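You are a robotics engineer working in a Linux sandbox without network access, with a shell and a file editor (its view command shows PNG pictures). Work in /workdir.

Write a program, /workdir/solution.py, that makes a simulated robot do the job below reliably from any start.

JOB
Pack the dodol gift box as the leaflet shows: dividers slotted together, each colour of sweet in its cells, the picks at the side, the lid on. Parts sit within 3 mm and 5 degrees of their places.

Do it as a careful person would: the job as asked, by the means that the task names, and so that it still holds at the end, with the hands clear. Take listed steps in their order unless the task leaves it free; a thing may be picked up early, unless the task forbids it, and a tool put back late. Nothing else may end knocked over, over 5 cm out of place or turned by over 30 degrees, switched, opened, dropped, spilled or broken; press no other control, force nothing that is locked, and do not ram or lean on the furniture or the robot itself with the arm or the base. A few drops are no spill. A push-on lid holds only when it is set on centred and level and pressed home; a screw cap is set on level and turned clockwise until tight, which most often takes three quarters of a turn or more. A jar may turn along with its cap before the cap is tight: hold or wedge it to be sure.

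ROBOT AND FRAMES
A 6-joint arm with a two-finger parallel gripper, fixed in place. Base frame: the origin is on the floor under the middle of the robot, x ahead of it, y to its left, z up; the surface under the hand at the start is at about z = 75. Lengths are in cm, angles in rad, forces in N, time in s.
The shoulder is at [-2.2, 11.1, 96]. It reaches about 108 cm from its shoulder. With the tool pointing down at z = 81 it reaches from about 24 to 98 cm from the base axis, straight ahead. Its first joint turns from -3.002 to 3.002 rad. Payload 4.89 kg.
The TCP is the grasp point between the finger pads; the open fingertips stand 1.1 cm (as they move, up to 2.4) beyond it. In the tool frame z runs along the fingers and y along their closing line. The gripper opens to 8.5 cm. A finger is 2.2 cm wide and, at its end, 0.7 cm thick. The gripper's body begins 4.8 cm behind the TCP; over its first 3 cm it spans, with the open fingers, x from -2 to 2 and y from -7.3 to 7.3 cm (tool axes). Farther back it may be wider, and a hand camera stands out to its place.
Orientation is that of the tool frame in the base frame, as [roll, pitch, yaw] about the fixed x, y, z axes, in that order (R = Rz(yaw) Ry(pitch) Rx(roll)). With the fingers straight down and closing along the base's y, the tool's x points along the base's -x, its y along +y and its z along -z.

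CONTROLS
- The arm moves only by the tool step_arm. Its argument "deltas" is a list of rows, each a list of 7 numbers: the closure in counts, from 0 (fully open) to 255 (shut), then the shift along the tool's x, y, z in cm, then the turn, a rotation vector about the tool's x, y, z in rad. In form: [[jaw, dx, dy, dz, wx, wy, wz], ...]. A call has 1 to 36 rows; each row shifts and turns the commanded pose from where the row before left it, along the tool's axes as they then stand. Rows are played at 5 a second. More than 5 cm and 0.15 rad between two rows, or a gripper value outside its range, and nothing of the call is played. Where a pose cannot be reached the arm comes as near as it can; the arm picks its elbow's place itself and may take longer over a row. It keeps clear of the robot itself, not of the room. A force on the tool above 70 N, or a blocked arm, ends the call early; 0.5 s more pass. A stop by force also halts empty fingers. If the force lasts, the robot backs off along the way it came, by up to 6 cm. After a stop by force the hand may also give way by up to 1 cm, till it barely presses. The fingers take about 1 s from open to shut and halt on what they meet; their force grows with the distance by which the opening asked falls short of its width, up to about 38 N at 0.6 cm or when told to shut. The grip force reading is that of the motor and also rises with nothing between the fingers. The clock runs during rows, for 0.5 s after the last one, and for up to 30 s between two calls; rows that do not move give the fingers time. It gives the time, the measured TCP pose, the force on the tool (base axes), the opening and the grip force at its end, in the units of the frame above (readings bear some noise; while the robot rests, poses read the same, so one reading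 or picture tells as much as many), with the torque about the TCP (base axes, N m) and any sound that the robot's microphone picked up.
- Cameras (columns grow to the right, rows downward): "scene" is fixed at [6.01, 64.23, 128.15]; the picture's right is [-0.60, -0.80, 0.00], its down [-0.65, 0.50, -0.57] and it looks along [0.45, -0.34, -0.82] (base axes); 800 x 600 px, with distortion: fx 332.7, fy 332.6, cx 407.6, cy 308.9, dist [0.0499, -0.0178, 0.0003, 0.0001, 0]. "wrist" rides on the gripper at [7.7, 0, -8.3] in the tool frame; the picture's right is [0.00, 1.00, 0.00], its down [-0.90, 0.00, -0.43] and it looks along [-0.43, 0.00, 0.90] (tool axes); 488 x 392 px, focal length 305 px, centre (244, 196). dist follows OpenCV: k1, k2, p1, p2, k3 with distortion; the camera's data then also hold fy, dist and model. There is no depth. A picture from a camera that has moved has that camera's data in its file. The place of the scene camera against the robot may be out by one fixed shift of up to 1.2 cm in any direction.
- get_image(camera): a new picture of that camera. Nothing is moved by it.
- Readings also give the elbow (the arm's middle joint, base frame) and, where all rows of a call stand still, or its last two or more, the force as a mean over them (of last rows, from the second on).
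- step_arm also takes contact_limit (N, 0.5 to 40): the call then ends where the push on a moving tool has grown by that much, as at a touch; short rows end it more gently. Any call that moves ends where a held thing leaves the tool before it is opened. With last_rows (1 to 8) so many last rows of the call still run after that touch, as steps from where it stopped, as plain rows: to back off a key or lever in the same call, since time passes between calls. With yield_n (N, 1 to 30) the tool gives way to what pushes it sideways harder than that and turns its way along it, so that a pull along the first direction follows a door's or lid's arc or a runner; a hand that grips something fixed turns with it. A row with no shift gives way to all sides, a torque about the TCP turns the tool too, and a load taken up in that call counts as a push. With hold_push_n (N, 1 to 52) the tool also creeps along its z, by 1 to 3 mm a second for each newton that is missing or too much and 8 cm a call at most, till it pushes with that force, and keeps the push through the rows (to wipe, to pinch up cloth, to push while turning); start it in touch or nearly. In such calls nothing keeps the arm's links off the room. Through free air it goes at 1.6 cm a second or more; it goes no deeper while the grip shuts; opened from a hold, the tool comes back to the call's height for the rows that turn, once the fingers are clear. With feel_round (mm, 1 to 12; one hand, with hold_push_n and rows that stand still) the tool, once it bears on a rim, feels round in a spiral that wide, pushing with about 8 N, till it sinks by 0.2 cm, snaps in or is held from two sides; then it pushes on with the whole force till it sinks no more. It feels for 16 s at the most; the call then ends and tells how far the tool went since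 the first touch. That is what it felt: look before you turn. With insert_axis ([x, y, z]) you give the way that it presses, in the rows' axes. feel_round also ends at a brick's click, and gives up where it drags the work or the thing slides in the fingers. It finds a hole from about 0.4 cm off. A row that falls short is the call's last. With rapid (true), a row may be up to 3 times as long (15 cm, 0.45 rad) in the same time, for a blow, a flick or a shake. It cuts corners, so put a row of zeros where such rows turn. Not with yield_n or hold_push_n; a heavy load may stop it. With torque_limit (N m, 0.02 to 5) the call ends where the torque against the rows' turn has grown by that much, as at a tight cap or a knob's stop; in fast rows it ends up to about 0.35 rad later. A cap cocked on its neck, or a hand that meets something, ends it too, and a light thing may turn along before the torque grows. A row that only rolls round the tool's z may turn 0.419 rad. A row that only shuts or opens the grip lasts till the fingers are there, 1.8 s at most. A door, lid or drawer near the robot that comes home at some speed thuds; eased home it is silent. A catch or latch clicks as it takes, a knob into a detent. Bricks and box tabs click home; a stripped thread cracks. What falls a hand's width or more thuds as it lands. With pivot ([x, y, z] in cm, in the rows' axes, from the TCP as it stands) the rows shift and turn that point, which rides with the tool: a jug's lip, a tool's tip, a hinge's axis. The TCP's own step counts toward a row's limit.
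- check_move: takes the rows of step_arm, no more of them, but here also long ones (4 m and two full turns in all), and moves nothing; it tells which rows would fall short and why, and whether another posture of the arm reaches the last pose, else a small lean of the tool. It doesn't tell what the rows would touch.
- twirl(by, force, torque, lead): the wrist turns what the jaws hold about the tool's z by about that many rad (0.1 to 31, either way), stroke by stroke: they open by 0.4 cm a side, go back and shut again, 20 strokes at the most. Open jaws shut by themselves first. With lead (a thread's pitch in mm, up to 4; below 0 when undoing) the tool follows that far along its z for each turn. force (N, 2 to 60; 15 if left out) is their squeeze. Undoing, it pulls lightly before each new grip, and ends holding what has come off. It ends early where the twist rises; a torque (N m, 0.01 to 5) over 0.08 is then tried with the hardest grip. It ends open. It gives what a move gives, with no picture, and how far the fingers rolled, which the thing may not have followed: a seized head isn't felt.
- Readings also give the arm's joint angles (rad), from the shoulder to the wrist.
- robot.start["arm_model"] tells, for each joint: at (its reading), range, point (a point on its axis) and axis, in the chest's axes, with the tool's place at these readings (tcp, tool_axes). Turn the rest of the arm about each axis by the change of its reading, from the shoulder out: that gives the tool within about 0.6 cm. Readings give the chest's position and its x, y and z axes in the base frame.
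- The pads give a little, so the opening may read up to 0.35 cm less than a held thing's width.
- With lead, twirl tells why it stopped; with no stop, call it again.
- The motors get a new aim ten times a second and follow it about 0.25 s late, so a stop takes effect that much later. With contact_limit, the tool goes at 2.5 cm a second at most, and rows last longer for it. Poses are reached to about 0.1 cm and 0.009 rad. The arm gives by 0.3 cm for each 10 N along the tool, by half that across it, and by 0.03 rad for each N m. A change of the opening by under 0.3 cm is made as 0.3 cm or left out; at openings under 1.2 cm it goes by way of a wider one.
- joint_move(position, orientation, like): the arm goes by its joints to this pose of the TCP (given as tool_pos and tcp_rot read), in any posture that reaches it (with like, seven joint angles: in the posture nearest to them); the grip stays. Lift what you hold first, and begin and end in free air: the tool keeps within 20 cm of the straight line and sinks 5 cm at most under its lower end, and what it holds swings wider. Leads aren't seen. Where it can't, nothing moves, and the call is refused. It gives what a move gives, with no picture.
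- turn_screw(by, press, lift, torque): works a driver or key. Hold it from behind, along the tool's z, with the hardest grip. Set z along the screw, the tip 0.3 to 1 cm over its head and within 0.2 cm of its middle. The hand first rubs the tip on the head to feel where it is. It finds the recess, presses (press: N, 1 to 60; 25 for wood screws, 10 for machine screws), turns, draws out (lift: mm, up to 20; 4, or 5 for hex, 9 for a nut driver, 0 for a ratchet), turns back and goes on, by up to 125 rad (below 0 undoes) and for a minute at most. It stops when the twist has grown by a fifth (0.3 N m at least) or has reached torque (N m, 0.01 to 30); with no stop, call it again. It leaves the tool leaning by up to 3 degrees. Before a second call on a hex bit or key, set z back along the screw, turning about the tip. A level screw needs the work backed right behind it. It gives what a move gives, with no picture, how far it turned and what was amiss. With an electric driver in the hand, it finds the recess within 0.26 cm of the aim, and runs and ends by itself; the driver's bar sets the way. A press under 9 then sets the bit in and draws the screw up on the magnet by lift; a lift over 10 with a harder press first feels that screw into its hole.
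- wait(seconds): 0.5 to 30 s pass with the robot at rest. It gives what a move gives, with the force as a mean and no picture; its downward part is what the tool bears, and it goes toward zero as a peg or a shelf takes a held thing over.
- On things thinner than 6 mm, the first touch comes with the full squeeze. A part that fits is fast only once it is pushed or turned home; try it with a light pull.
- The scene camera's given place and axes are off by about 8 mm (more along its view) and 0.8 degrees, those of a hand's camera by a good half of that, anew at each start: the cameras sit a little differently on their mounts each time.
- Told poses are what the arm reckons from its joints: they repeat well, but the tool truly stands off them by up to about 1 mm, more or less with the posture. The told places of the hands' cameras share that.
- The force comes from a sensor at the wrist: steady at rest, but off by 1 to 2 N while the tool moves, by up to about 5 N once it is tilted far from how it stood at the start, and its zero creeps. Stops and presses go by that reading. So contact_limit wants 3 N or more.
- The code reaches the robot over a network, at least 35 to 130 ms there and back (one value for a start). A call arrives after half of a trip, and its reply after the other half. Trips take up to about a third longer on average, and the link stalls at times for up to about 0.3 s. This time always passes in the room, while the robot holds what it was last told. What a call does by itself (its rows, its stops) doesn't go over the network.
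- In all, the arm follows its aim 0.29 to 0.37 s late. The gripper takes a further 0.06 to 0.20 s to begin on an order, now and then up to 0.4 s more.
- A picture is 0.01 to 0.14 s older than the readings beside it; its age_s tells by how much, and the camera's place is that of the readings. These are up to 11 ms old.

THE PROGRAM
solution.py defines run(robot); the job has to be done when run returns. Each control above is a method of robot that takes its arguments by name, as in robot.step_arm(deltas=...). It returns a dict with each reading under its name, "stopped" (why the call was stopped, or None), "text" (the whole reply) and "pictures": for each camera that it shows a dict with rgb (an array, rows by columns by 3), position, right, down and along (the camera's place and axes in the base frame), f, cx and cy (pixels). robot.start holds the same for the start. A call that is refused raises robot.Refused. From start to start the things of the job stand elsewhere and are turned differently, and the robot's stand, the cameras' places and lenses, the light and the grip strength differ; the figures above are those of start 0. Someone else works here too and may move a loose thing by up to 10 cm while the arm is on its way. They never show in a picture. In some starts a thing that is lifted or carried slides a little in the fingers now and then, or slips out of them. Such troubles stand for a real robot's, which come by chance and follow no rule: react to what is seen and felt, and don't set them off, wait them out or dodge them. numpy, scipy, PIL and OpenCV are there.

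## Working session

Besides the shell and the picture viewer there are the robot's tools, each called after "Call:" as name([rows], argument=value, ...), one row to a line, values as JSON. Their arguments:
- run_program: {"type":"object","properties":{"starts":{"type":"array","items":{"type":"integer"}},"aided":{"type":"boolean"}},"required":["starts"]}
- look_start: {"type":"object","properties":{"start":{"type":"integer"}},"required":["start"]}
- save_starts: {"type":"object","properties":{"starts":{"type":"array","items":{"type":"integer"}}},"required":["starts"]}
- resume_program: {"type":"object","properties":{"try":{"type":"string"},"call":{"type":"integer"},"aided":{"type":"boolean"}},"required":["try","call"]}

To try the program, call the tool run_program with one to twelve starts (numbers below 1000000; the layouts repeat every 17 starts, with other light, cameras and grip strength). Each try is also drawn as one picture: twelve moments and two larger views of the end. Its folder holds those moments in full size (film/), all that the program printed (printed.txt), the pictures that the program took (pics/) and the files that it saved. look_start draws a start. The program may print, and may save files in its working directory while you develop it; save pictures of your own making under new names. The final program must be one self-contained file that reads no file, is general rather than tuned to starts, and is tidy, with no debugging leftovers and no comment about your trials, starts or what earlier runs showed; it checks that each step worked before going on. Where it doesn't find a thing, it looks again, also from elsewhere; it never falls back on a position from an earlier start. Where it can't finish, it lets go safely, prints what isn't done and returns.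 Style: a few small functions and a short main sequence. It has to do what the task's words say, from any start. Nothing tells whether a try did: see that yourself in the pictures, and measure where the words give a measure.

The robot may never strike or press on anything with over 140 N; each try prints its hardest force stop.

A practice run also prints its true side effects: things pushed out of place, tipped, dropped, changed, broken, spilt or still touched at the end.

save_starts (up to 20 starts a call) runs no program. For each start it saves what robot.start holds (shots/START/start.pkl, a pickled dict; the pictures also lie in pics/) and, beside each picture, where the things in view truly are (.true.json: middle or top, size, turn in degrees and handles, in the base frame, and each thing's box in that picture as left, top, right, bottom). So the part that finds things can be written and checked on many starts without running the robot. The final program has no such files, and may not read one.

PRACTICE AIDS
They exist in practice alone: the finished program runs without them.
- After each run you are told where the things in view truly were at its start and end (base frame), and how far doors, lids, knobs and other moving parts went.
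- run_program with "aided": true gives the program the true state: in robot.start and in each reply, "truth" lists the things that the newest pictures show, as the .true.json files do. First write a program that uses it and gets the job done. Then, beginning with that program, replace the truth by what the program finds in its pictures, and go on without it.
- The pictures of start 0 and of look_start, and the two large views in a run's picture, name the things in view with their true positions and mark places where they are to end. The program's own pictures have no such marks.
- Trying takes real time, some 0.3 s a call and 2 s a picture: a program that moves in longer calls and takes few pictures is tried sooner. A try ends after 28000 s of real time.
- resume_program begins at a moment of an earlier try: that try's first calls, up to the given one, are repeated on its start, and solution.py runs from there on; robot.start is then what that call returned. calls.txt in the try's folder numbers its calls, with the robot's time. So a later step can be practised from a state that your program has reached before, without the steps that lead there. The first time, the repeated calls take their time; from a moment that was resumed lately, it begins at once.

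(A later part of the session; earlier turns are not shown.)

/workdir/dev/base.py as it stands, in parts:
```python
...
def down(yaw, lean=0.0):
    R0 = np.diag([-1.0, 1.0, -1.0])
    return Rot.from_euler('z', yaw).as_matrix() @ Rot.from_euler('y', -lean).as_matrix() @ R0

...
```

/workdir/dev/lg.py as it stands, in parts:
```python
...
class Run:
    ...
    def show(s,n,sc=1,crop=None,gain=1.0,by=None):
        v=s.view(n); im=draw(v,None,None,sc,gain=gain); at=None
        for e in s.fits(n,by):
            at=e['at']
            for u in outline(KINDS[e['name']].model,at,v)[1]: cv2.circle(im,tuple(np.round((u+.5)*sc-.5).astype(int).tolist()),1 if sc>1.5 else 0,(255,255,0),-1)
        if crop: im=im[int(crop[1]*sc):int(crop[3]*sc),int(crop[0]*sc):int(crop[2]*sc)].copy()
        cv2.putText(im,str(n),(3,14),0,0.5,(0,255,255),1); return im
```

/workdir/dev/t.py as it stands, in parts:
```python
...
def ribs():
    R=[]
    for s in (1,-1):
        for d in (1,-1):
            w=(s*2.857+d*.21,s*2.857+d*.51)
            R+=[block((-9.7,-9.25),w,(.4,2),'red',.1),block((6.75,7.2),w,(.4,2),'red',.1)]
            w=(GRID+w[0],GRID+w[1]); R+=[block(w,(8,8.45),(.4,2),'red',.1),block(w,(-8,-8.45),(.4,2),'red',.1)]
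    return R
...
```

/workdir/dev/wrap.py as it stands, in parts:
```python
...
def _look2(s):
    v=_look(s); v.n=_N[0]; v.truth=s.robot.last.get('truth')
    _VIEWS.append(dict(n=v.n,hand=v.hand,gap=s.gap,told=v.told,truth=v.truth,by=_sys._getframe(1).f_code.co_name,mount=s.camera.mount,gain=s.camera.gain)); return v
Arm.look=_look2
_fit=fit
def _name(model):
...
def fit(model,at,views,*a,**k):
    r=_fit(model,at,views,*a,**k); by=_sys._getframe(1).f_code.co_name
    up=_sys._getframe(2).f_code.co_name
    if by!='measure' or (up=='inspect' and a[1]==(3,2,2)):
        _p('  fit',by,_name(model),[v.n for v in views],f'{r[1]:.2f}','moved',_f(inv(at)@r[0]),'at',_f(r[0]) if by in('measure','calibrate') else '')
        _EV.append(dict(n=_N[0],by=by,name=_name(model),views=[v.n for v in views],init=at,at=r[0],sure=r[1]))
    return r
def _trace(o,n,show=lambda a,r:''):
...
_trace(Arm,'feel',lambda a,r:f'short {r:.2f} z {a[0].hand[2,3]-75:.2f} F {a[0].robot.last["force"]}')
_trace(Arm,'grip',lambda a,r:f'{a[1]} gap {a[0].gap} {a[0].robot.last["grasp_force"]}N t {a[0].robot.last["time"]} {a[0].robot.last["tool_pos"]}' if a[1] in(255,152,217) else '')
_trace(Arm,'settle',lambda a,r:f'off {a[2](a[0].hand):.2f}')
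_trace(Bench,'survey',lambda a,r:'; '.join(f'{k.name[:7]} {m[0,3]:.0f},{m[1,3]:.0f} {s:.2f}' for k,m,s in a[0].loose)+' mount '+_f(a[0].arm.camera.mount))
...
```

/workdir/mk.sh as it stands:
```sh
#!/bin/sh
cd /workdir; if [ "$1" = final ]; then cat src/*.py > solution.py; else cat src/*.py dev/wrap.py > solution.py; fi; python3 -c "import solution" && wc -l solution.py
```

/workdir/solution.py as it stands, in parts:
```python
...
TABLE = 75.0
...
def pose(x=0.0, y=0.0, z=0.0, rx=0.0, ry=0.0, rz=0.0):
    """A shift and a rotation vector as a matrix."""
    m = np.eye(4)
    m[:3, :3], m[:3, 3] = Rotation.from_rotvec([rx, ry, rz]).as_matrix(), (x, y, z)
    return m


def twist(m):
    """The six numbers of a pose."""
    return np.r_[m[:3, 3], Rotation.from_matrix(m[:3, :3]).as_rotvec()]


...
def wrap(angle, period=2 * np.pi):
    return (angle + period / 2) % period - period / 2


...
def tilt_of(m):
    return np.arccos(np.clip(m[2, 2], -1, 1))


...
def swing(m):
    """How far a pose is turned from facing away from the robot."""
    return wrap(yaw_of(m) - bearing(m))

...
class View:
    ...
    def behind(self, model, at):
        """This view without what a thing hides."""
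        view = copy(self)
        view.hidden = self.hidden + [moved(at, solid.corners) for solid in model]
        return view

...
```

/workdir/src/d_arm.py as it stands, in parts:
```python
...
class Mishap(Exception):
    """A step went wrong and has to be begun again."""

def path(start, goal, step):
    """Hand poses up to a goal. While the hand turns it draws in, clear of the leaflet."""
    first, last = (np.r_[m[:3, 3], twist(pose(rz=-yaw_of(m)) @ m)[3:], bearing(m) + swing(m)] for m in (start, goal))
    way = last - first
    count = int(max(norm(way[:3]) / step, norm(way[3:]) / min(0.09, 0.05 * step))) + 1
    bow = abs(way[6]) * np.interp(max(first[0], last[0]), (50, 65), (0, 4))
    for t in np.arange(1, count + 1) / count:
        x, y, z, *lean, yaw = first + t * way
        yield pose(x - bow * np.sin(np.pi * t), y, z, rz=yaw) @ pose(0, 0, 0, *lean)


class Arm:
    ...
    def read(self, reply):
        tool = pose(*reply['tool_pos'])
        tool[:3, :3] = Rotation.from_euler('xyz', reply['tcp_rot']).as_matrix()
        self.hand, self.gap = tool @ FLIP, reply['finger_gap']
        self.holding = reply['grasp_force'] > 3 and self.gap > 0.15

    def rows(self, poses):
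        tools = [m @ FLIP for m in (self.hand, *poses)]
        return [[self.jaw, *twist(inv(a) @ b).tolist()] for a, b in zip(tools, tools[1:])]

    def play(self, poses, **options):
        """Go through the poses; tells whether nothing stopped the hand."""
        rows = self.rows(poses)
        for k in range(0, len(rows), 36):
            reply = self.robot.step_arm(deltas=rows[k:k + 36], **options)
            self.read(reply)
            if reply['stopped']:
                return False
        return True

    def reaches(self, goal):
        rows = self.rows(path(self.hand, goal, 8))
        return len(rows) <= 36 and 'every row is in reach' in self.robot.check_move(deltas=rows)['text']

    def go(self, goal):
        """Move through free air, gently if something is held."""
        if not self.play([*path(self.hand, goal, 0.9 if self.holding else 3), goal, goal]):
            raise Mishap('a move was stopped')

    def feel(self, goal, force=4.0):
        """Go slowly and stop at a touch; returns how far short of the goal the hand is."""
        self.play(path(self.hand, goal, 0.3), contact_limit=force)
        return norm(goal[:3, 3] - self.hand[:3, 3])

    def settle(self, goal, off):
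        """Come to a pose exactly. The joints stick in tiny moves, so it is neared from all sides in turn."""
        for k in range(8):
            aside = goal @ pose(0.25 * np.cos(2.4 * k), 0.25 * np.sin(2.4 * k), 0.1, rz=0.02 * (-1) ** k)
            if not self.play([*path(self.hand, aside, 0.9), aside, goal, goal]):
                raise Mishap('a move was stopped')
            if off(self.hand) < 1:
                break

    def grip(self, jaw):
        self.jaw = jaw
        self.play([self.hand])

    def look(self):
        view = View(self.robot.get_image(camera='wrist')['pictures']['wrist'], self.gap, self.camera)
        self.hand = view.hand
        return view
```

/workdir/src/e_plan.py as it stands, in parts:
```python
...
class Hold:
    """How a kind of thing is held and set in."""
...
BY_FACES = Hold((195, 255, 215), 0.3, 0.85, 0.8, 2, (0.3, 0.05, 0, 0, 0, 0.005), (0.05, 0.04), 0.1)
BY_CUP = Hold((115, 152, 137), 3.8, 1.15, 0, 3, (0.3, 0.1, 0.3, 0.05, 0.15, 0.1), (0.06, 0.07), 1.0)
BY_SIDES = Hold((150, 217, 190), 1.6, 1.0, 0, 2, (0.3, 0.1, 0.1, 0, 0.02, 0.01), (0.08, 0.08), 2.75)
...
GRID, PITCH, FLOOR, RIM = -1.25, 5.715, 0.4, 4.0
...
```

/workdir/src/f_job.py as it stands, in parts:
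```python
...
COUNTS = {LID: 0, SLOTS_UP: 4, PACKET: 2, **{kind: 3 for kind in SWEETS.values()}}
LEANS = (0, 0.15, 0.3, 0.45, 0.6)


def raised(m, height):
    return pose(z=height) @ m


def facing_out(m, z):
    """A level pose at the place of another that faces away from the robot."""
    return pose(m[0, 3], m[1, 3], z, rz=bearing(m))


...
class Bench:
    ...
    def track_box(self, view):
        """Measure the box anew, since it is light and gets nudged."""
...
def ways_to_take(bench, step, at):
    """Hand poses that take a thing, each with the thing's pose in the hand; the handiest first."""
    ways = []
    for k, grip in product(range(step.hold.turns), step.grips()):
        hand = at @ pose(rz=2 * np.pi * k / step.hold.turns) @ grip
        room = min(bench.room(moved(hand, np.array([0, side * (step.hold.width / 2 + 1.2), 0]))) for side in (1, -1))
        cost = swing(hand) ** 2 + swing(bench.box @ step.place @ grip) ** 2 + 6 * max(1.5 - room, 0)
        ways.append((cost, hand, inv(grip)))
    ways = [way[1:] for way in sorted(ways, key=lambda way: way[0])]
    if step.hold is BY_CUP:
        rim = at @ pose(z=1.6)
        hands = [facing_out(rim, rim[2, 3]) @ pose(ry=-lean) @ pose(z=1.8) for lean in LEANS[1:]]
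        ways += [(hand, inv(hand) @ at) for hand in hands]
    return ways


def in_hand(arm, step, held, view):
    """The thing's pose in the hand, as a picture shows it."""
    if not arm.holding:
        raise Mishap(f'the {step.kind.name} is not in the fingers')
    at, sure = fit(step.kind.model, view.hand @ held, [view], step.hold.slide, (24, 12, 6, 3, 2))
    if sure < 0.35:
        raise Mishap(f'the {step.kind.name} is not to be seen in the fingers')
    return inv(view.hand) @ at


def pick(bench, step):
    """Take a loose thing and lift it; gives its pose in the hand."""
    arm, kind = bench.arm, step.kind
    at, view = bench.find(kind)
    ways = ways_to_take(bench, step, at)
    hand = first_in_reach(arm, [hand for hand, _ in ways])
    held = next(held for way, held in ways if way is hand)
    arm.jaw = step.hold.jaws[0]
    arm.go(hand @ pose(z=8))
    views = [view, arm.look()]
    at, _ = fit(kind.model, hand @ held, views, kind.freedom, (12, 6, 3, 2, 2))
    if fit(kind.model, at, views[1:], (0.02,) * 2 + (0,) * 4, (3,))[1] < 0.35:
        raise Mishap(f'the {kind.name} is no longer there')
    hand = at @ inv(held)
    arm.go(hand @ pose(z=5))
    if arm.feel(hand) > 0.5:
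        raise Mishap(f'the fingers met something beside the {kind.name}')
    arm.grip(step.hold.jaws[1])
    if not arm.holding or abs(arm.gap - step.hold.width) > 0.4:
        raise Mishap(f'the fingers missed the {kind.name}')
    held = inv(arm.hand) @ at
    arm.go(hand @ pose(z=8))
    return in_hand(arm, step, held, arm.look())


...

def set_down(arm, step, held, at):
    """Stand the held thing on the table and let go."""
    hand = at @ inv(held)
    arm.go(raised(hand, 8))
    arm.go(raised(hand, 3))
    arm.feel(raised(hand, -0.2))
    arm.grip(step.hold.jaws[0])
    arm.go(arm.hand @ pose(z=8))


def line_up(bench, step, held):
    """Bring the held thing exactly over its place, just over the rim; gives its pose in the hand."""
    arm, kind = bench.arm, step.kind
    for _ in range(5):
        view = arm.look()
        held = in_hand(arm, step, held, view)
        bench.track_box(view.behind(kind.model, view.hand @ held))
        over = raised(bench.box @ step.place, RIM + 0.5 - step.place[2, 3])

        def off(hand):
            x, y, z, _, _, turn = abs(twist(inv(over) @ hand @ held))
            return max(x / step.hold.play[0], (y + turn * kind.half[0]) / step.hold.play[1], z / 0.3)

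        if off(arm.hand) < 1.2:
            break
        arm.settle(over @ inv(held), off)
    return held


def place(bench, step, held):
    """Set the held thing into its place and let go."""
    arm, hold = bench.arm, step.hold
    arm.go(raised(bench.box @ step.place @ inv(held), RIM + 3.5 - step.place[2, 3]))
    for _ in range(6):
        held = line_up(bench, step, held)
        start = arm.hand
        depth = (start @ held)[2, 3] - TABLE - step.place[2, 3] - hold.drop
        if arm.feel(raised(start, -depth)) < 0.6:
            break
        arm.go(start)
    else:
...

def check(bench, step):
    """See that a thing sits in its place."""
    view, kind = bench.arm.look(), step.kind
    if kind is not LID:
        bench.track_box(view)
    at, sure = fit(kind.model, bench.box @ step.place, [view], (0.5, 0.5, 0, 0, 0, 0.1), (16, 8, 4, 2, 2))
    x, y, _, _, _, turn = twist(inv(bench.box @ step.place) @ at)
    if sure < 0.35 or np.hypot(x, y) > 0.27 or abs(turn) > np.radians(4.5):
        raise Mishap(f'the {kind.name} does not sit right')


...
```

```bash
cd /workdir && show(){ awk -v a=$2 -v b=$3 '{n=substr($1,2,length($1)-2)+0; if(n>=a && n<=b) print}' runs/012_start$1/log.txt | cut -c1-190; echo; }; show 5 742 751; show 5 788 826 | grep -v "fit survey"; show 8 376 392; show 8 625 634; show 1 627 684 | grep -v -E "settle|in_hand|track"
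```

```text
[745]   fit measure green sweet [745] 0.69 moved (0.01 0.06 -0.08 | 0.9 0.2 -0.1) at (72.08 54.31 75.84 | 0.5 -0.6 -25.6)
[745]   fit measure green sweet [745] 0.69 moved (-0.01 0.04 -0.03 | 1.3 1.1 -0.1) at (72.08 54.32 75.84 | 1.1 -0.4 -25.4)
[748]   fit pick green sweet [745, 748] 0.68 moved (-0.00 0.01 -0.01 | 0.2 -0.1 -0.4) at 
[748]   fit pick green sweet [748] 0.62 moved (0.00 0.00 0.00 | 0.0 0.0 -0.0) at 
[750] feel short 0.17 z 4.36 F [0.1, 0.8, 1.4]
[751] grip 152 gap 3.52 2.9N t 1160.3 [71.85, 53.97, 79.62]
[751] MISHAP in pick the fingers missed the green sweet

[791]   fit measure purple sweet [791] 0.82 moved (-0.05 -0.03 -0.09 | -0.4 -0.0 0.1) at (37.90 -16.65 74.99 | 0.2 -1.5 119.6)
[791]   fit measure purple sweet [791] 0.82 moved (0.07 -0.04 -0.11 | 0.1 -0.4 -0.4) at (37.89 -16.65 75.00 | 0.9 -0.2 -0.5)
[794]   fit pick purple sweet [791, 794] 0.80 moved (0.04 0.02 0.09 | 0.9 0.2 -1.1) at 
[794]   fit pick purple sweet [794] 0.81 moved (0.00 -0.01 0.00 | 0.0 0.0 -0.0) at 
[796] feel short 0.09 z 3.59 F [0.4, 0.5, 0.6]
[797] grip 152 gap 3.76 5.8N t 1241.0 [37.88, -16.63, 78.6]
[799]   fit in_hand purple sweet [799] 0.45 moved (0.02 -0.01 0.02 | -2.0 1.3 0.0) at 
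[799] pick purple sweet held (0.00 -0.02 -3.50 | -2.8 -0.6 89.8)
[802]   fit in_hand purple sweet [802] 0.32 moved (-0.47 -0.01 0.59 | -4.7 10.9 3.8) at 
[802] MISHAP in pack the purple sweet is not to be seen in the fingers
[817] survey lid 65,-12 0.94; packet  41,-4 0.99; packet  51,2 0.61; packet  89,22 0.57; brown s 65,-21 0.38; divider 61,17 0.74; divider 65,-14 0.62; green s 102,30 0.54; purple  64,38 0.75
[821]   fit measure purple sweet [821] 0.70 moved (-0.02 -0.03 -0.06 | -2.7 -0.2 1.1) at (45.65 21.35 75.29 | 6.0 -0.7 -114.7)
[821]   fit measure purple sweet [821] 0.69 moved (-0.00 -0.07 -0.15 | 0.8 -0.8 1.0) at (45.58 21.33 75.33 | -1.7 -3.2 125.9)
[824]   fit pick purple sweet [821, 824] 0.73 moved (0.01 0.06 0.01 | 2.8 -0.8 1.0) at 
[824]   fit pick purple sweet [824] 0.76 moved (-0.00 -0.00 0.00 | 0.0 -0.0 -0.0) at 
[826]   STOP stopped in row 16: the force on the tool changed by as much  t 1295.8 [45.47, 21.2, 79.57] F [0.3, 1.3, 0.6] T [-0.16, 0.04, 0.0] gap 4.73
[826] feel short 0.86 z 4.57 F [0.3, 1.3, 0.6]
[826] MISHAP in pick the fingers met something beside the purple sweet

[376]   fit survey box [366, 368, 370, 372, 374, 376] 0.73 moved (-0.05 0.18 0.00 | 0.0 0.0 0.2) at 
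[376] survey lid 74,-17 0.93; divider 75,-19 0.55; packet  43,-4 0.92; packet  60,25 0.68; packet  74,-24 0.66; green s 69,49 0.68; green s 71,55 0.66; green s 55,-15 0.61; purple  78,40 0.7
[380]   fit measure brown sweet [380] 0.73 moved (0.00 -0.04 -0.02 | -0.2 0.3 1.2) at (68.92 62.34 75.73 | -11.9 28.7 129.8)
[380]   fit measure brown sweet [380] 0.73 moved (-0.03 -0.04 0.03 | -0.3 0.0 -0.1) at (68.94 62.35 75.70 | -24.4 3.1 12.2)
[389]   fit pick brown sweet [380, 389] 0.70 moved (0.01 0.01 0.02 | -0.0 0.0 -0.0) at 
[389]   fit pick brown sweet [389] 0.67 moved (0.01 -0.00 0.00 | -0.0 0.0 0.0) at 
[391] feel short 0.09 z 4.06 F [0.0, 0.7, -0.3]
[392] grip 152 gap 3.49 0.9N t 591.3 [68.69, 62.87, 79.15]
[392] MISHAP in pick the fingers missed the brown sweet

[628]   fit measure green sweet [628] 0.62 moved (-0.03 -0.04 -0.05 | -0.6 0.3 0.9) at (70.98 55.01 75.79 | -0.2 1.5 172.2)
[628]   fit measure green sweet [628] 0.62 moved (-0.06 0.01 0.07 | -0.1 0.9 0.7) at (70.99 55.02 75.76 | -0.9 0.4 52.1)
[631]   fit pick green sweet [628, 631] 0.63 moved (-0.02 -0.04 -0.05 | -0.8 0.2 0.4) at 
[631]   fit pick green sweet [631] 0.63 moved (-0.00 -0.00 0.00 | -0.0 -0.0 0.0) at 
[633] feel short 0.07 z 4.12 F [0.7, 0.8, 0.4]
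[634] grip 152 gap 3.43 0.0N t 935.6 [70.61, 54.74, 79.12]
[634] MISHAP in pick the fingers missed the green sweet

[630]   fit measure brown sweet [630] 0.76 moved (0.00 -0.00 -0.01 | 0.0 -0.4 0.3) at (74.13 54.45 75.76 | 0.7 -0.1 178.6)
[630]   fit measure brown sweet [630] 0.76 moved (0.01 -0.00 -0.01 | 0.0 -0.0 -0.0) at (74.13 54.45 75.76 | 0.3 0.4 58.7)
[633]   fit pick brown sweet [630, 633] 0.72 moved (0.03 0.04 0.05 | 0.2 -0.2 0.2) at 
[633]   fit pick brown sweet [633] 0.66 moved (0.00 0.01 0.00 | 0.0 -0.0 0.0) at 
[635] feel short 0.07 z 4.17 F [0.4, 0.6, 0.8]
[636] grip 152 gap 3.74 6.2N t 1000.8 [74.15, 54.41, 79.15]
[638] pick brown sweet held (-0.02 -0.05 -3.34 | 0.1 -0.7 88.5)
[657] feel short 0.10 z 4.70 F [0.2, 1.3, 0.0]
[660]   fit check brown sweet [660] 0.73 moved (0.28 0.01 0.00 | 0.0 0.0 -1.6) at 
[660] MISHAP in pack the brown sweet does not sit right
[675]   fit survey box [665, 667, 669, 671, 673, 675] 0.85 moved (-0.00 -0.01 0.00 | 0.0 0.0 -0.1) at 
[675] survey lid 64,-18 0.95; packet  42,-4 0.97; packet  90,1 0.65; packet  83,29 0.59; green s 44,-17 0.72; green s 72,42 0.66; green s 64,48 0.66; green s 103,29 0.48; purple  65,35 0.70;
[679]   fit measure brown sweet [679] 0.79 moved (0.02 -0.01 -0.06 | 0.4 0.1 -0.1) at (54.32 18.31 75.29 | -1.6 -0.4 64.2)
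[679]   fit measure brown sweet [679] 0.78 moved (0.04 -0.03 -0.08 | 0.2 -0.3 0.4) at (54.31 18.31 75.30 | -1.6 -0.3 64.2)
[682]   fit pick brown sweet [679, 682] 0.74 moved (-0.01 0.01 0.04 | 0.1 -0.5 -0.4) at 
[682]   fit pick brown sweet [682] 0.67 moved (-0.00 -0.00 0.00 | 0.0 0.0 -0.0) at 
[684]   STOP stopped in row 11: the force on the tool changed by as much  t 1083.8 [54.21, 18.38, 81.21] F [0.6, 0.9, 0.7] T [-0.09, 0.11, -0.01] gap 4.64
[684] feel short 2.46 z 6.21 F [0.6, 0.9, 0.7]
[684] MISHAP in pick the fingers met something beside the brown sweet
```

```bash
cd /workdir/dev && cat > t14.py <<'E'
from lg import *
ims=[]
for d,n in (('012_start5',799),('012_start5',802),('012_start5',748),('012_start8',631),('012_start8',357),('012_start1',660)):
    R=Run(d); ims.append(R.show(n,1.3,gain=1.2))
cv2.imwrite('../v.png',np.vstack([np.hstack(ims[:3]),np.hstack(ims[3:])]))
R=Run('012_start8')
for n in R.V:
    if 625<n<660:
        print(n,[ (t['name'][:5],t['centre']) for t in R.V[n]['truth'] if 'green' in t['name']])
E
rm -f ../v.png; OMP_NUM_THREADS=1 python3 t14.py
```

```text
628 [('green', [71.0, 55.1, 77.3]), ('green', [63.0, 20.4, 76.9]), ('green', [66.0, 13.2, 76.9])]
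631 [('green', [71.0, 55.1, 77.3]), ('green', [63.0, 20.4, 76.9]), ('green', [66.0, 13.2, 76.9])]
639 [('green', [63.3, 58.5, 77.3]), ('green', [63.0, 20.4, 76.9]), ('green', [66.0, 13.2, 76.9])]
641 [('green', [63.3, 58.5, 77.3]), ('green', [63.0, 20.4, 76.9]), ('green', [66.0, 13.2, 76.9])]
643 [('green', [63.3, 58.5, 77.3]), ('green', [63.0, 20.4, 76.9]), ('green', [66.0, 13.2, 76.9])]
645 [('green', [63.3, 58.5, 77.3]), ('green', [63.0, 20.4, 76.9]), ('green', [66.0, 13.2, 76.9])]
647 [('green', [63.3, 58.5, 77.3]), ('green', [63.0, 20.4, 76.9]), ('green', [66.0, 13.2, 76.9])]
649 [('green', [63.3, 58.5, 77.3]), ('green', [63.0, 20.4, 76.9]), ('green', [66.0, 13.2, 76.9])]
653 [('green', [63.3, 58.5, 77.3]), ('green', [63.0, 20.4, 76.9]), ('green', [66.0, 13.2, 76.9])]
656 [('green', [63.3, 58.5, 77.3]), ('green', [63.0, 20.4, 76.9]), ('green', [66.0, 13.2, 76.9])]
```

View /workdir/v.png

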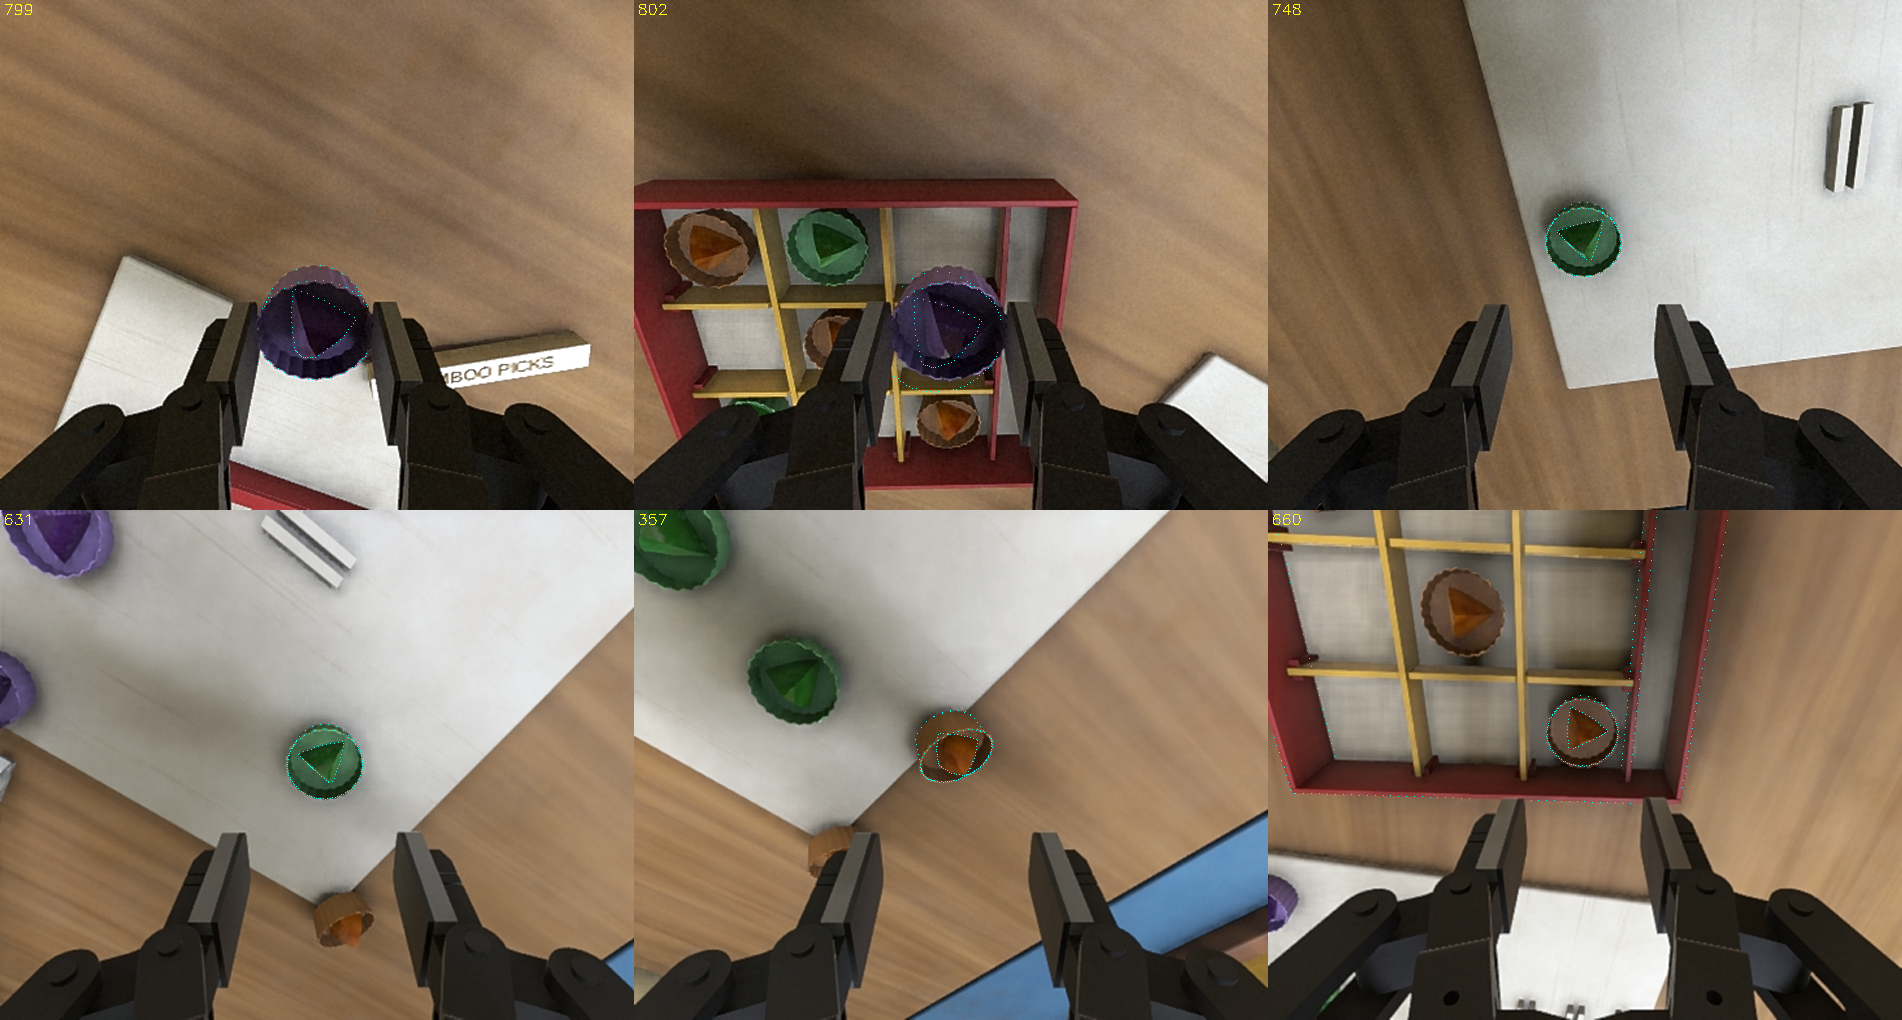

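```bash
cd /workdir
python3 - <<'E'
import re
p='/workdir/src/d_arm.py'; s=open(p).read()
s=s.replace('''        rows = self.rows(poses)
        for k in range(0, len(rows), 36):
            reply = self.robot.step_arm(deltas=rows[k:k + 36], **options)
''','''        poses = list(poses)
        for k in range(0, len(poses), 36):
            reply = self.robot.step_arm(deltas=self.rows(poses[k:k + 36]), **options)
''')
s=s.replace('''    def settle(self''','''    def shake_down(self, goal):
        """Sink slowly while swaying, so that an edge finds the gap that it is near."""
        sway = [m @ pose(0.17 * np.sin(np.pi * k / 8), 0.35 * np.sin(np.pi * k / 6))
                for k, m in enumerate(path(self.hand, goal, 0.025, 0.01))]
        self.play(sway, contact_limit=15)

    def settle(self''')
s=s.replace('def path(start, goal, step):','def path(start, goal, step, turn=0.045):')
s=s.replace('norm(way[3:]) / min(0.09, 0.05 * step)','norm(way[3:]) / turn')
s=s.replace("rows = self.rows(path(self.hand, goal, 8))","rows = self.rows(path(self.hand, goal, 8, 0.2))")
s=s.replace("path(self.hand, goal, 0.9 if self.holding else 3)","path(self.hand, goal, *((0.9, 0.045) if self.holding else (3, 0.09)))")
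s=s.replace("self.play(path(self.hand, goal, 0.3), contact_limit=force)","self.play(path(self.hand, goal, 0.3, 0.025), contact_limit=force)")
open(p,'w').write(s)

p='/workdir/src/e_plan.py'; s=open(p).read()
s=s.replace("BY_CUP = Hold((115, 152, 137), 3.8, 1.15, 0, 3, (0.3, 0.1, 0.3, 0.05, 0.15, 0.1), (0.06, 0.07), 1.0)","BY_CUP = Hold((115, 156, 137), 3.8, 0.85, 0, 3, (0.3, 0.1, 0.3, 0.05, 0.15, 0.1), (0.06, 0.07), 1.3)")
open(p,'w').write(s)

p='/workdir/src/f_job.py'; s=open(p).read()
s=s.replace('''        rim = at @ pose(z=1.6)
        hands = [facing_out(rim, rim[2, 3]) @ pose(ry=-lean) @ pose(z=1.8) for lean in LEANS[1:]]
        ways += [(hand, inv(hand) @ at) for hand in hands]
''','''        rim = at @ pose(z=1.6, rz=-swing(at))
        hands = [rim @ pose(ry=-lean) @ pose(z=1.5) for lean in np.arange(0, 1.1, 0.15)]
        ways += [(hand, inv(hand) @ at) for hand in hands if tilt_of(hand) < 0.65]
''')
s=s.replace('''    at, sure = fit(step.kind.model, view.hand @ held, [view], step.hold.slide, (24, 12, 6, 3, 2))
    if sure < 0.35:''','''    at, sure = max((fit(step.kind.model, view.hand @ held, [view], step.hold.slide, reaches)
                    for reaches in ((5, 3, 2), (24, 12, 6, 3, 2))), key=lambda f: f[1])
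    if sure < 0.25:''')
s=s.replace('''    arm.go(hand @ pose(z=8))
    return in_hand(''','''    arm.go(hand @ pose(z=TABLE + CARRY - at[2, 3]))
    return in_hand(''')
s=s.replace("LEANS = (0, 0.15, 0.3, 0.45, 0.6)","LEANS = (0, 0.15, 0.3, 0.45, 0.6)\nCARRY = 5.5     # the height at which things are carried")
a=s.index('def set_down'); b=s.index('def check')
s=s[:a]+'''def set_down(arm, step, held, at):
    """Stand the held thing on the table and let go."""
    hand = at @ inv(held)
    arm.go(raised(hand, CARRY))
    arm.feel(raised(hand, -0.2))
    arm.grip(step.hold.jaws[0])
    arm.go(arm.hand @ pose(z=8))


def over(bench, step, height):
    """The pose of a thing over its place, with its foot at a height over the table."""
    return raised(bench.box @ step.place, height - step.place[2, 3])


def sight(bench, step, held):
    """Measure the held thing and the box under it in one picture; gives the thing's pose in the hand."""
    view = bench.arm.look()
    held = in_hand(bench.arm, step, held, view)
    bench.track_box(view.behind(step.kind.model, view.hand @ held))
    return held


def slot_in(bench, step, held):
    """Take a divider past the rim aslant, turn it square between the walls and shake it down between its ribs."""
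    arm, aslant = bench.arm, pose(rz=0.27)
    held = sight(bench, step, held)
    arm.go(over(bench, step, RIM + 0.8) @ aslant @ inv(held))
    if arm.feel(over(bench, step, 2.65) @ aslant @ inv(held)) > 0.5:
        raise Mishap(f'the {step.kind.name} does not pass the rim')
    arm.feel(over(bench, step, 2.65) @ inv(held))
    held = sight(bench, step, held)
    arm.feel(over(bench, step, 2.6) @ inv(held))
    arm.shake_down(over(bench, step, 1.4) @ inv(held))
    return arm.feel(over(bench, step, FLOOR) @ inv(held), 6) < 0.35


def lower_in(bench, step, held):
    """Line a thing up exactly, just over the rim, and take it straight down."""
    arm, hold = bench.arm, step.hold
    for _ in range(4):
        held = sight(bench, step, held)
        above = over(bench, step, RIM + 0.5)

        def off(hand):
            x, y, z, _, _, turn = abs(twist(inv(above) @ hand @ held))
            return max(x / hold.play[0], (y + turn * step.kind.half[0]) / hold.play[1], z / 0.3)

        if off(arm.hand) < 1.2:
            break
        arm.settle(above @ inv(held), off)
    return arm.feel(over(bench, step, step.place[2, 3] + hold.drop) @ inv(held)) < 0.6


def place(bench, step, held):
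    """Set the held thing into its place and let go."""
    arm, hold = bench.arm, step.hold
    for _ in range(3):
        arm.go(over(bench, step, CARRY) @ inv(held))
        if (slot_in if hold is BY_FACES else lower_in)(bench, step, held):
            break
        arm.go(raised(arm.hand, CARRY + TABLE - (arm.hand @ held)[2, 3]))
    else:
        raise Mishap(f'the {step.kind.name} does not go in')
    if hold.press:
        arm.feel(raised(arm.hand, -1), hold.press)
    arm.grip(hold.jaws[2])
    arm.go(raised(arm.hand, 8))


'''+s[b:]
open(p,'w').write(s)
p='/workdir/dev/wrap.py'; s=open(p).read()
s=s.replace("if a[1] in(255,152,217)","if a[1] in(255,156,217)")
s=s.replace("_trace(Arm,'settle'","_trace(Arm,'shake_down',lambda a,r:f'z {a[0].hand[2,3]-75:.2f} F {a[0].robot.last[\"force\"]} T {a[0].robot.last[\"wrist_torque\"]}')\n_trace(Arm,'settle'")
s=s.replace("by=_sys._getframe(1).f_code.co_name\n    up=","by=_sys._getframe(1).f_code.co_name\n    if by=='<genexpr>': by=_sys._getframe(2).f_code.co_name\n    up=")
open(p,'w').write(s)
E
./mk.sh; echo "STEPS[:]=STEPS[:4]" >> solution.py; sed -i 's/        for _ in range(3):\n            try:/XX/' solution.py; grep -n "range(3)" solution.py
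```

```text
885 solution.py
762:    for _ in range(3):
806:        for _ in range(3):
```

```bash
cd /workdir && sed -i '806s/range(3)/range(1)/' solution.py && sed -n 800,812p solution.py
```

```text
def run(robot):
    arm = Arm(robot)
    bench = Bench(arm)
    lost = True
    for step in STEPS:
        for _ in range(1):
            try:
                if lost:
                    bench.survey([SLOTS_UP if step.kind is SLOTS_DOWN else step.kind] if bench.loose else COUNTS)
                lost = False
                pack(bench, step)
                break
```

Call:
run_program(starts=[1,2,3,5,6,7], aided=true)

```text
start 1: the program ran to its end; ended at 101 s after 37 calls; force stops 0; side effects: none; picture: runs/013_start1/film.png
truly, at the start (base frame, cm): red gift box middle [60.8, 13.2, 77.0], turned -173.0 degrees; slotted card divider middle [47.5, 44.2, 76.8], turned -91.0 degrees; slotted card divider middle [51.5, 44.1, 76.8], turned -91.0 degrees; slotted card divider middle [55.5, 44.0, 76.8], turned -91.0 degrees; slotted card divider middle [59.5, 43.9, 76.8], turned -91.0 degrees; brown soursop sweet middle [74.3, 54.4, 77.3], turned 58.0 degrees; brown soursop sweet middle [67.0, 58.6, 76.9], turned -64.0 degrees; brown soursop sweet middle [53.1, -5.5, 77.3], turned -112.0 degrees; green pandan sweet middle [71.5, 41.7, 77.3], turned -29.0 degrees; green pandan sweet middle [64.3, 48.2, 77.3], turned 123.0 degrees; green pandan sweet middle [43.7, -17.1, 77.3], turned -172.0 degrees; purple yam sweet middle [73.5, 33.3, 77.3], turned -130.0 degrees; purple yam sweet middle [64.7, 35.3, 77.3], turned 144.0 degrees; purple yam sweet middle [46.8, -28.8, 77.1], turned -113.0 degrees; bamboo pick packet middle [42.9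, -4.9, 76.2], turned 97.0 degrees; window lid middle [64.4, -17.7, 77.9], turned -101.0 degrees
truly, at the end (base frame, cm): red gift box middle [60.8, 13.2, 77.0], turned -173.0 degrees; slotted card divider middle [52.7, 24.1, 75.1], turned -161.0 degrees; slotted card divider middle [51.5, 44.1, 76.8], turned -91.0 degrees; slotted card divider middle [55.4, 44.0, 76.8], turned -91.0 degrees; slotted card divider middle [59.4, 43.9, 76.8], turned -91.0 degrees; brown soursop sweet middle [74.3, 54.4, 77.3], turned 58.0 degrees; brown soursop sweet middle [67.0, 58.6, 76.9], turned -64.0 degrees; brown soursop sweet middle [53.1, -5.5, 77.3], turned -112.0 degrees; green pandan sweet middle [71.5, 41.7, 77.3], turned -29.0 degrees; green pandan sweet middle [64.3, 48.2, 77.3], turned 123.0 degrees; green pandan sweet middle [43.7, -17.1, 77.3], turned -172.0 degrees; purple yam sweet middle [73.5, 33.3, 77.3], turned -130.0 degrees; purple yam sweet middle [64.7, 35.3, 77.3], turned 144.0 degrees; purple yam sweet middle [46.8, -28.8, 77.1], turned -113.0 degrees; bamboo pick packet middle [42.9, -4.9, 76.2], turned 97.0 degrees; window lid middle [64.4, -17.7, 77.9], turned -101.0 degrees

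start 2: the program ran to its end; ended at 173 s after 69 calls; force stops 0; side effects: none; picture: runs/013_start2/film.png
truly, at the start (base frame, cm): red gift box middle [68.0, 15.9, 77.0], turned 4.0 degrees; slotted card divider middle [61.5, 43.7, 76.8], turned -90.0 degrees; slotted card divider middle [65.5, 43.7, 76.8], turned -90.0 degrees; slotted card divider middle [69.5, 43.7, 76.8], turned -90.0 degrees; slotted card divider middle [73.5, 43.7, 76.8], turned -90.0 degrees; brown soursop sweet middle [86.0, 52.2, 77.3], turned -90.0 degrees; brown soursop sweet middle [79.0, 52.2, 77.3], turned 51.0 degrees; brown soursop sweet middle [66.0, -7.7, 77.3], turned -168.0 degrees; green pandan sweet middle [87.8, 41.5, 77.3], turned -2.0 degrees; green pandan sweet middle [79.0, 43.7, 77.3], turned 98.0 degrees; green pandan sweet middle [54.0, -12.2, 76.5], turned -41.0 degrees; purple yam sweet middle [86.0, 35.2, 77.3], turned 4.0 degrees; purple yam sweet middle [77.0, 29.0, 76.9], turned 113.0 degrees; purple yam sweet middle [67.0, -25.8, 77.3], turned 93.0 degrees; bamboo pick packet middle [45.4, -10.4, 75.8], turned 67.0 degrees; window lid middle [80.0, -16.2, 77.9], turned -90.0 degrees
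truly, at the end (base frame, cm): red gift box middle [66.0, 16.2, 77.0], turned 4.0 degrees; slotted card divider middle [65.5, 18.9, 77.5], turned -176.0 degrees; slotted card divider middle [65.5, 43.7, 76.8], turned -90.0 degrees; slotted card divider middle [69.5, 43.7, 76.8], turned -90.0 degrees; slotted card divider middle [73.5, 43.7, 76.8], turned -90.0 degrees; brown soursop sweet middle [86.0, 52.2, 77.3], turned -90.0 degrees; brown soursop sweet middle [79.0, 52.2, 77.3], turned 51.0 degrees; brown soursop sweet middle [66.0, -7.7, 77.3], turned -168.0 degrees; green pandan sweet middle [87.8, 41.5, 77.3], turned -2.0 degrees; green pandan sweet middle [79.0, 43.7, 77.3], turned 98.0 degrees; green pandan sweet middle [54.0, -12.2, 76.5], turned -41.0 degrees; purple yam sweet middle [86.0, 35.2, 77.3], turned 4.0 degrees; purple yam sweet middle [77.0, 29.0, 76.9], turned 113.0 degrees; purple yam sweet middle [67.0, -25.8, 77.3], turned 93.0 degrees; bamboo pick packet middle [45.4, -10.4, 75.8], turned 67.0 degrees; window lid middle [80.0, -16.2, 77.9], turned -90.0 degrees

start 3: the program ran to its end; ended at 177 s after 70 calls; force stops 0; side effects: none; picture: runs/013_start3/film.png
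truly, at the start (base frame, cm): red gift box middle [75.8, 5.9, 77.0], turned 180.0 degrees; slotted card divider middle [56.5, 38.7, 76.8], turned -90.0 degrees; slotted card divider middle [60.5, 38.7, 76.8], turned -90.0 degrees; slotted card divider middle [64.5, 38.7, 76.8], turned -90.0 degrees; slotted card divider middle [68.5, 38.7, 76.8], turned -90.0 degrees; brown soursop sweet middle [82.5, 51.4, 77.3], turned -91.0 degrees; brown soursop sweet middle [74.0, 47.2, 77.3], turned 51.0 degrees; brown soursop sweet middle [60.8, -12.3, 77.3], turned -169.0 degrees; green pandan sweet middle [84.7, 40.5, 77.3], turned -132.0 degrees; green pandan sweet middle [77.6, 39.3, 77.3], turned -169.0 degrees; green pandan sweet middle [54.1, -18.0, 77.3], turned -107.0 degrees; purple yam sweet middle [82.9, 19.9, 76.5], turned 57.0 degrees; purple yam sweet middle [78.6, 30.2, 77.3], turned 93.0 degrees; purple yam sweet middle [54.7, -31.3, 77.3], turned -67.0 degrees; bamboo pick packet middle [51.0, -7.7, 76.2], turned -67.0 degrees; window lid middle [74.6, -21.1, 77.9], turned -91.0 degrees
truly, at the end (base frame, cm): red gift box middle [76.9, 5.9, 77.0], turned -179.0 degrees; slotted card divider middle [77.4, 2.8, 77.4], turned -179.0 degrees; slotted card divider middle [60.5, 38.7, 76.8], turned -90.0 degrees; slotted card divider middle [64.5, 38.7, 76.8], turned -90.0 degrees; slotted card divider middle [68.5, 38.7, 76.8], turned -90.0 degrees; brown soursop sweet middle [82.5, 51.4, 77.3], turned -91.0 degrees; brown soursop sweet middle [74.0, 47.2, 77.3], turned 51.0 degrees; brown soursop sweet middle [60.8, -12.3, 77.3], turned -169.0 degrees; green pandan sweet middle [84.7, 40.5, 77.3], turned -132.0 degrees; green pandan sweet middle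 [77.6, 39.3, 77.3], turned -169.0 degrees; green pandan sweet middle [54.1, -18.0, 77.3], turned -107.0 degrees; purple yam sweet middle [82.9, 19.9, 76.5], turned 57.0 degrees; purple yam sweet middle [78.6, 30.2, 77.3], turned 93.0 degrees; purple yam sweet middle [54.7, -31.3, 77.3], turned -67.0 degrees; bamboo pick packet middle [51.0, -7.7, 76.2], turned -67.0 degrees; window lid middle [74.6, -21.1, 77.9], turned -91.0 degrees

start 5: the program ran to its end; ended at 158 s after 61 calls; force stops 0; side effects: none; picture: runs/013_start5/film.png
truly, at the start (base frame, cm): red gift box middle [53.3, 20.2, 77.0], turned 117.0 degrees; slotted card divider middle [47.0, 52.4, 76.8], turned -91.0 degrees; slotted card divider middle [51.0, 52.4, 76.8], turned -91.0 degrees; slotted card divider middle [55.0, 52.3, 76.8], turned -91.0 degrees; slotted card divider middle [59.0, 52.3, 76.8], turned -91.0 degrees; brown soursop sweet middle [71.6, 60.6, 77.3], turned -91.0 degrees; brown soursop sweet middle [64.6, 60.7, 77.3], turned 50.0 degrees; brown soursop sweet middle [52.7, -0.7, 77.3], turned -163.0 degrees; green pandan sweet middle [72.4, 54.3, 77.3], turned -144.0 degrees; green pandan sweet middle [64.8, 50.8, 77.3], turned 86.0 degrees; green pandan sweet middle [51.3, -11.6, 77.3], turned -122.0 degrees; purple yam sweet middle [70.0, 23.0, 76.5], turned -25.0 degrees; purple yam sweet middle [64.2, 37.8, 77.0], turned 106.0 degrees; purple yam sweet middle [38.0, -16.6, 76.5], turned -121.0 degrees; bamboo pick packet middle [40.9, -3.8, 76.3], turned 126.0 degrees; window lid middle [65.3, -11.9, 77.9], turned -91.0 degrees
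truly, at the end (base frame, cm): red gift box middle [53.1, 20.2, 77.0], turned 118.0 degrees; slotted card divider middle [51.1, 17.7, 76.4], turned 117.0 degrees; slotted card divider middle [50.9, 52.3, 76.8], turned -90.0 degrees; slotted card divider middle [54.9, 52.3, 76.8], turned -91.0 degrees; slotted card divider middle [58.9, 52.3, 76.8], turned -91.0 degrees; brown soursop sweet middle [71.5, 60.6, 77.3], turned -91.0 degrees; brown soursop sweet middle [64.5, 60.7, 77.3], turned 50.0 degrees; brown soursop sweet middle [52.7, -0.7, 77.3], turned -163.0 degrees; green pandan sweet middle [72.2, 54.3, 77.3], turned -144.0 degrees; green pandan sweet middle [64.7, 50.8, 77.3], turned 86.0 degrees; green pandan sweet middle [51.3, -11.6, 77.3], turned -122.0 degrees; purple yam sweet middle [70.0, 23.0, 76.5], turned -25.0 degrees; purple yam sweet middle [64.1, 37.8, 77.0], turned 106.0 degrees; purple yam sweet middle [38.0, -16.6, 76.5], turned -121.0 degrees; bamboo pick packet middle [40.9, -3.8, 76.3], turned 126.0 degrees; window lid middle [65.3, -11.9, 77.9], turned -91.0 degrees

start 6: the program ran to its end; ended at 295 s after 126 calls; force stops 0; side effects: none; picture: runs/013_start6/film.png
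truly, at the start (base frame, cm): red gift box middle [74.3, 27.0, 77.0], turned -103.0 degrees; slotted card divider middle [56.5, 58.7, 76.8], turned -90.0 degrees; slotted card divider middle [60.5, 58.7, 76.8], turned -90.0 degrees; slotted card divider middle [64.5, 58.7, 76.8], turned -90.0 degrees; slotted card divider middle [68.5, 58.7, 76.8], turned -90.0 degrees; brown soursop sweet middle [79.6, 69.8, 77.3], turned 76.0 degrees; brown soursop sweet middle [72.1, 69.9, 77.3], turned 83.0 degrees; brown soursop sweet middle [59.0, 11.4, 77.3], turned -156.0 degrees; green pandan sweet middle [80.8, 61.1, 77.3], turned 78.0 degrees; green pandan sweet middle [71.8, 63.1, 77.3], turned 90.0 degrees; green pandan sweet middle [54.9, 3.6, 77.3], turned 73.0 degrees; purple yam sweet middle [77.1, 43.1, 76.5], turned 149.0 degrees; purple yam sweet middle [74.0, 50.2, 77.3], turned 145.0 degrees; purple yam sweet middle [59.9, -15.5, 77.0], turned 103.0 degrees; bamboo pick packet middle [40.7, 5.0, 75.8], turned -174.0 degrees; window lid middle [75.0, -1.2, 77.9], turned -90.0 degrees
truly, at the end (base frame, cm): red gift box middle [74.3, 27.2, 77.0], turned -108.0 degrees; slotted card divider middle [77.4, 27.5, 76.4], turned -108.0 degrees; slotted card divider middle [71.9, 29.2, 76.4], turned -108.0 degrees; slotted card divider middle [73.8, 25.6, 76.4], turned 162.0 degrees; slotted card divider middle [75.6, 31.1, 76.4], turned 162.0 degrees; brown soursop sweet middle [79.8, 69.8, 77.3], turned 76.0 degrees; brown soursop sweet middle [72.3, 69.9, 77.3], turned 82.0 degrees; brown soursop sweet middle [59.0, 11.4, 77.3], turned -156.0 degrees; green pandan sweet middle [81.0, 61.1, 77.3], turned 78.0 degrees; green pandan sweet middle [72.0, 63.1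, 77.3], turned 90.0 degrees; green pandan sweet middle [54.9, 3.6, 77.3], turned 73.0 degrees; purple yam sweet middle [77.1, 43.1, 76.5], turned 149.0 degrees; purple yam sweet middle [74.2, 50.2, 77.3], turned 145.0 degrees; purple yam sweet middle [59.9, -15.5, 77.0], turned 103.0 degrees; bamboo pick packet middle [40.7, 5.0, 75.8], turned -174.0 degrees; window lid middle [75.0, -1.2, 77.9], turned -90.0 degrees

start 7: the program ran to its end; ended at 334 s after 147 calls; force stops 0; side effects: none; picture: runs/013_start7/film.png
truly, at the start (base frame, cm): red gift box middle [70.4, 28.9, 77.0], turned -85.0 degrees; slotted card divider middle [56.5, 58.7, 76.8], turned -90.0 degrees; slotted card divider middle [60.5, 58.7, 76.8], turned -90.0 degrees; slotted card divider middle [64.5, 58.7, 76.8], turned -90.0 degrees; slotted card divider middle [68.5, 58.7, 76.8], turned -90.0 degrees; brown soursop sweet middle [83.2, 65.7, 77.3], turned 60.0 degrees; brown soursop sweet middle [76.2, 69.5, 77.3], turned 166.0 degrees; brown soursop sweet middle [59.5, 11.4, 77.3], turned 145.0 degrees; green pandan sweet middle [84.3, 57.7, 77.3], turned -168.0 degrees; green pandan sweet middle [74.0, 58.7, 77.3], turned 98.0 degrees; green pandan sweet middle [59.1, -6.9, 77.3], turned -17.0 degrees; purple yam sweet middle [78.7, 47.2, 77.3], turned -145.0 degrees; purple yam sweet middle [72.4, 44.0, 77.0], turned -74.0 degrees; purple yam sweet middle [61.0, -14.3, 77.3], turned -21.0 degrees; bamboo pick packet middle [47.5, 4.8, 75.8], turned -126.0 degrees; window lid middle [76.3, 0.9, 77.9], turned -94.0 degrees
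truly, at the end (base frame, cm): red gift box middle [69.1, 28.6, 77.0], turned -100.0 degrees; slotted card divider middle [72.1, 29.3, 76.4], turned -100.0 degrees; slotted card divider middle [66.5, 30.3, 76.4], turned -100.0 degrees; slotted card divider middle [68.8, 27.0, 76.4], turned 170.0 degrees; slotted card divider middle [69.8, 32.5, 77.3], turned 170.0 degrees; brown soursop sweet middle [83.2, 65.7, 77.3], turned 60.0 degrees; brown soursop sweet middle [76.2, 69.5, 77.3], turned 166.0 degrees; brown soursop sweet middle [59.5, 11.4, 77.3], turned 145.0 degrees; green pandan sweet middle [84.3, 57.7, 77.3], turned -168.0 degrees; green pandan sweet middle [74.0, 58.7, 77.3], turned 98.0 degrees; green pandan sweet middle [59.1, -6.9, 77.3], turned -17.0 degrees; purple yam sweet middle [78.7, 47.2, 77.3], turned -145.0 degrees; purple yam sweet middle [72.4, 44.0, 77.0], turned -74.0 degrees; purple yam sweet middle [61.0, -14.3, 77.3], turned -21.0 degrees; bamboo pick packet middle [47.5, 4.8, 75.8], turned -126.0 degrees; window lid middle [76.3, 0.9, 77.9], turned -94.0 degrees
```

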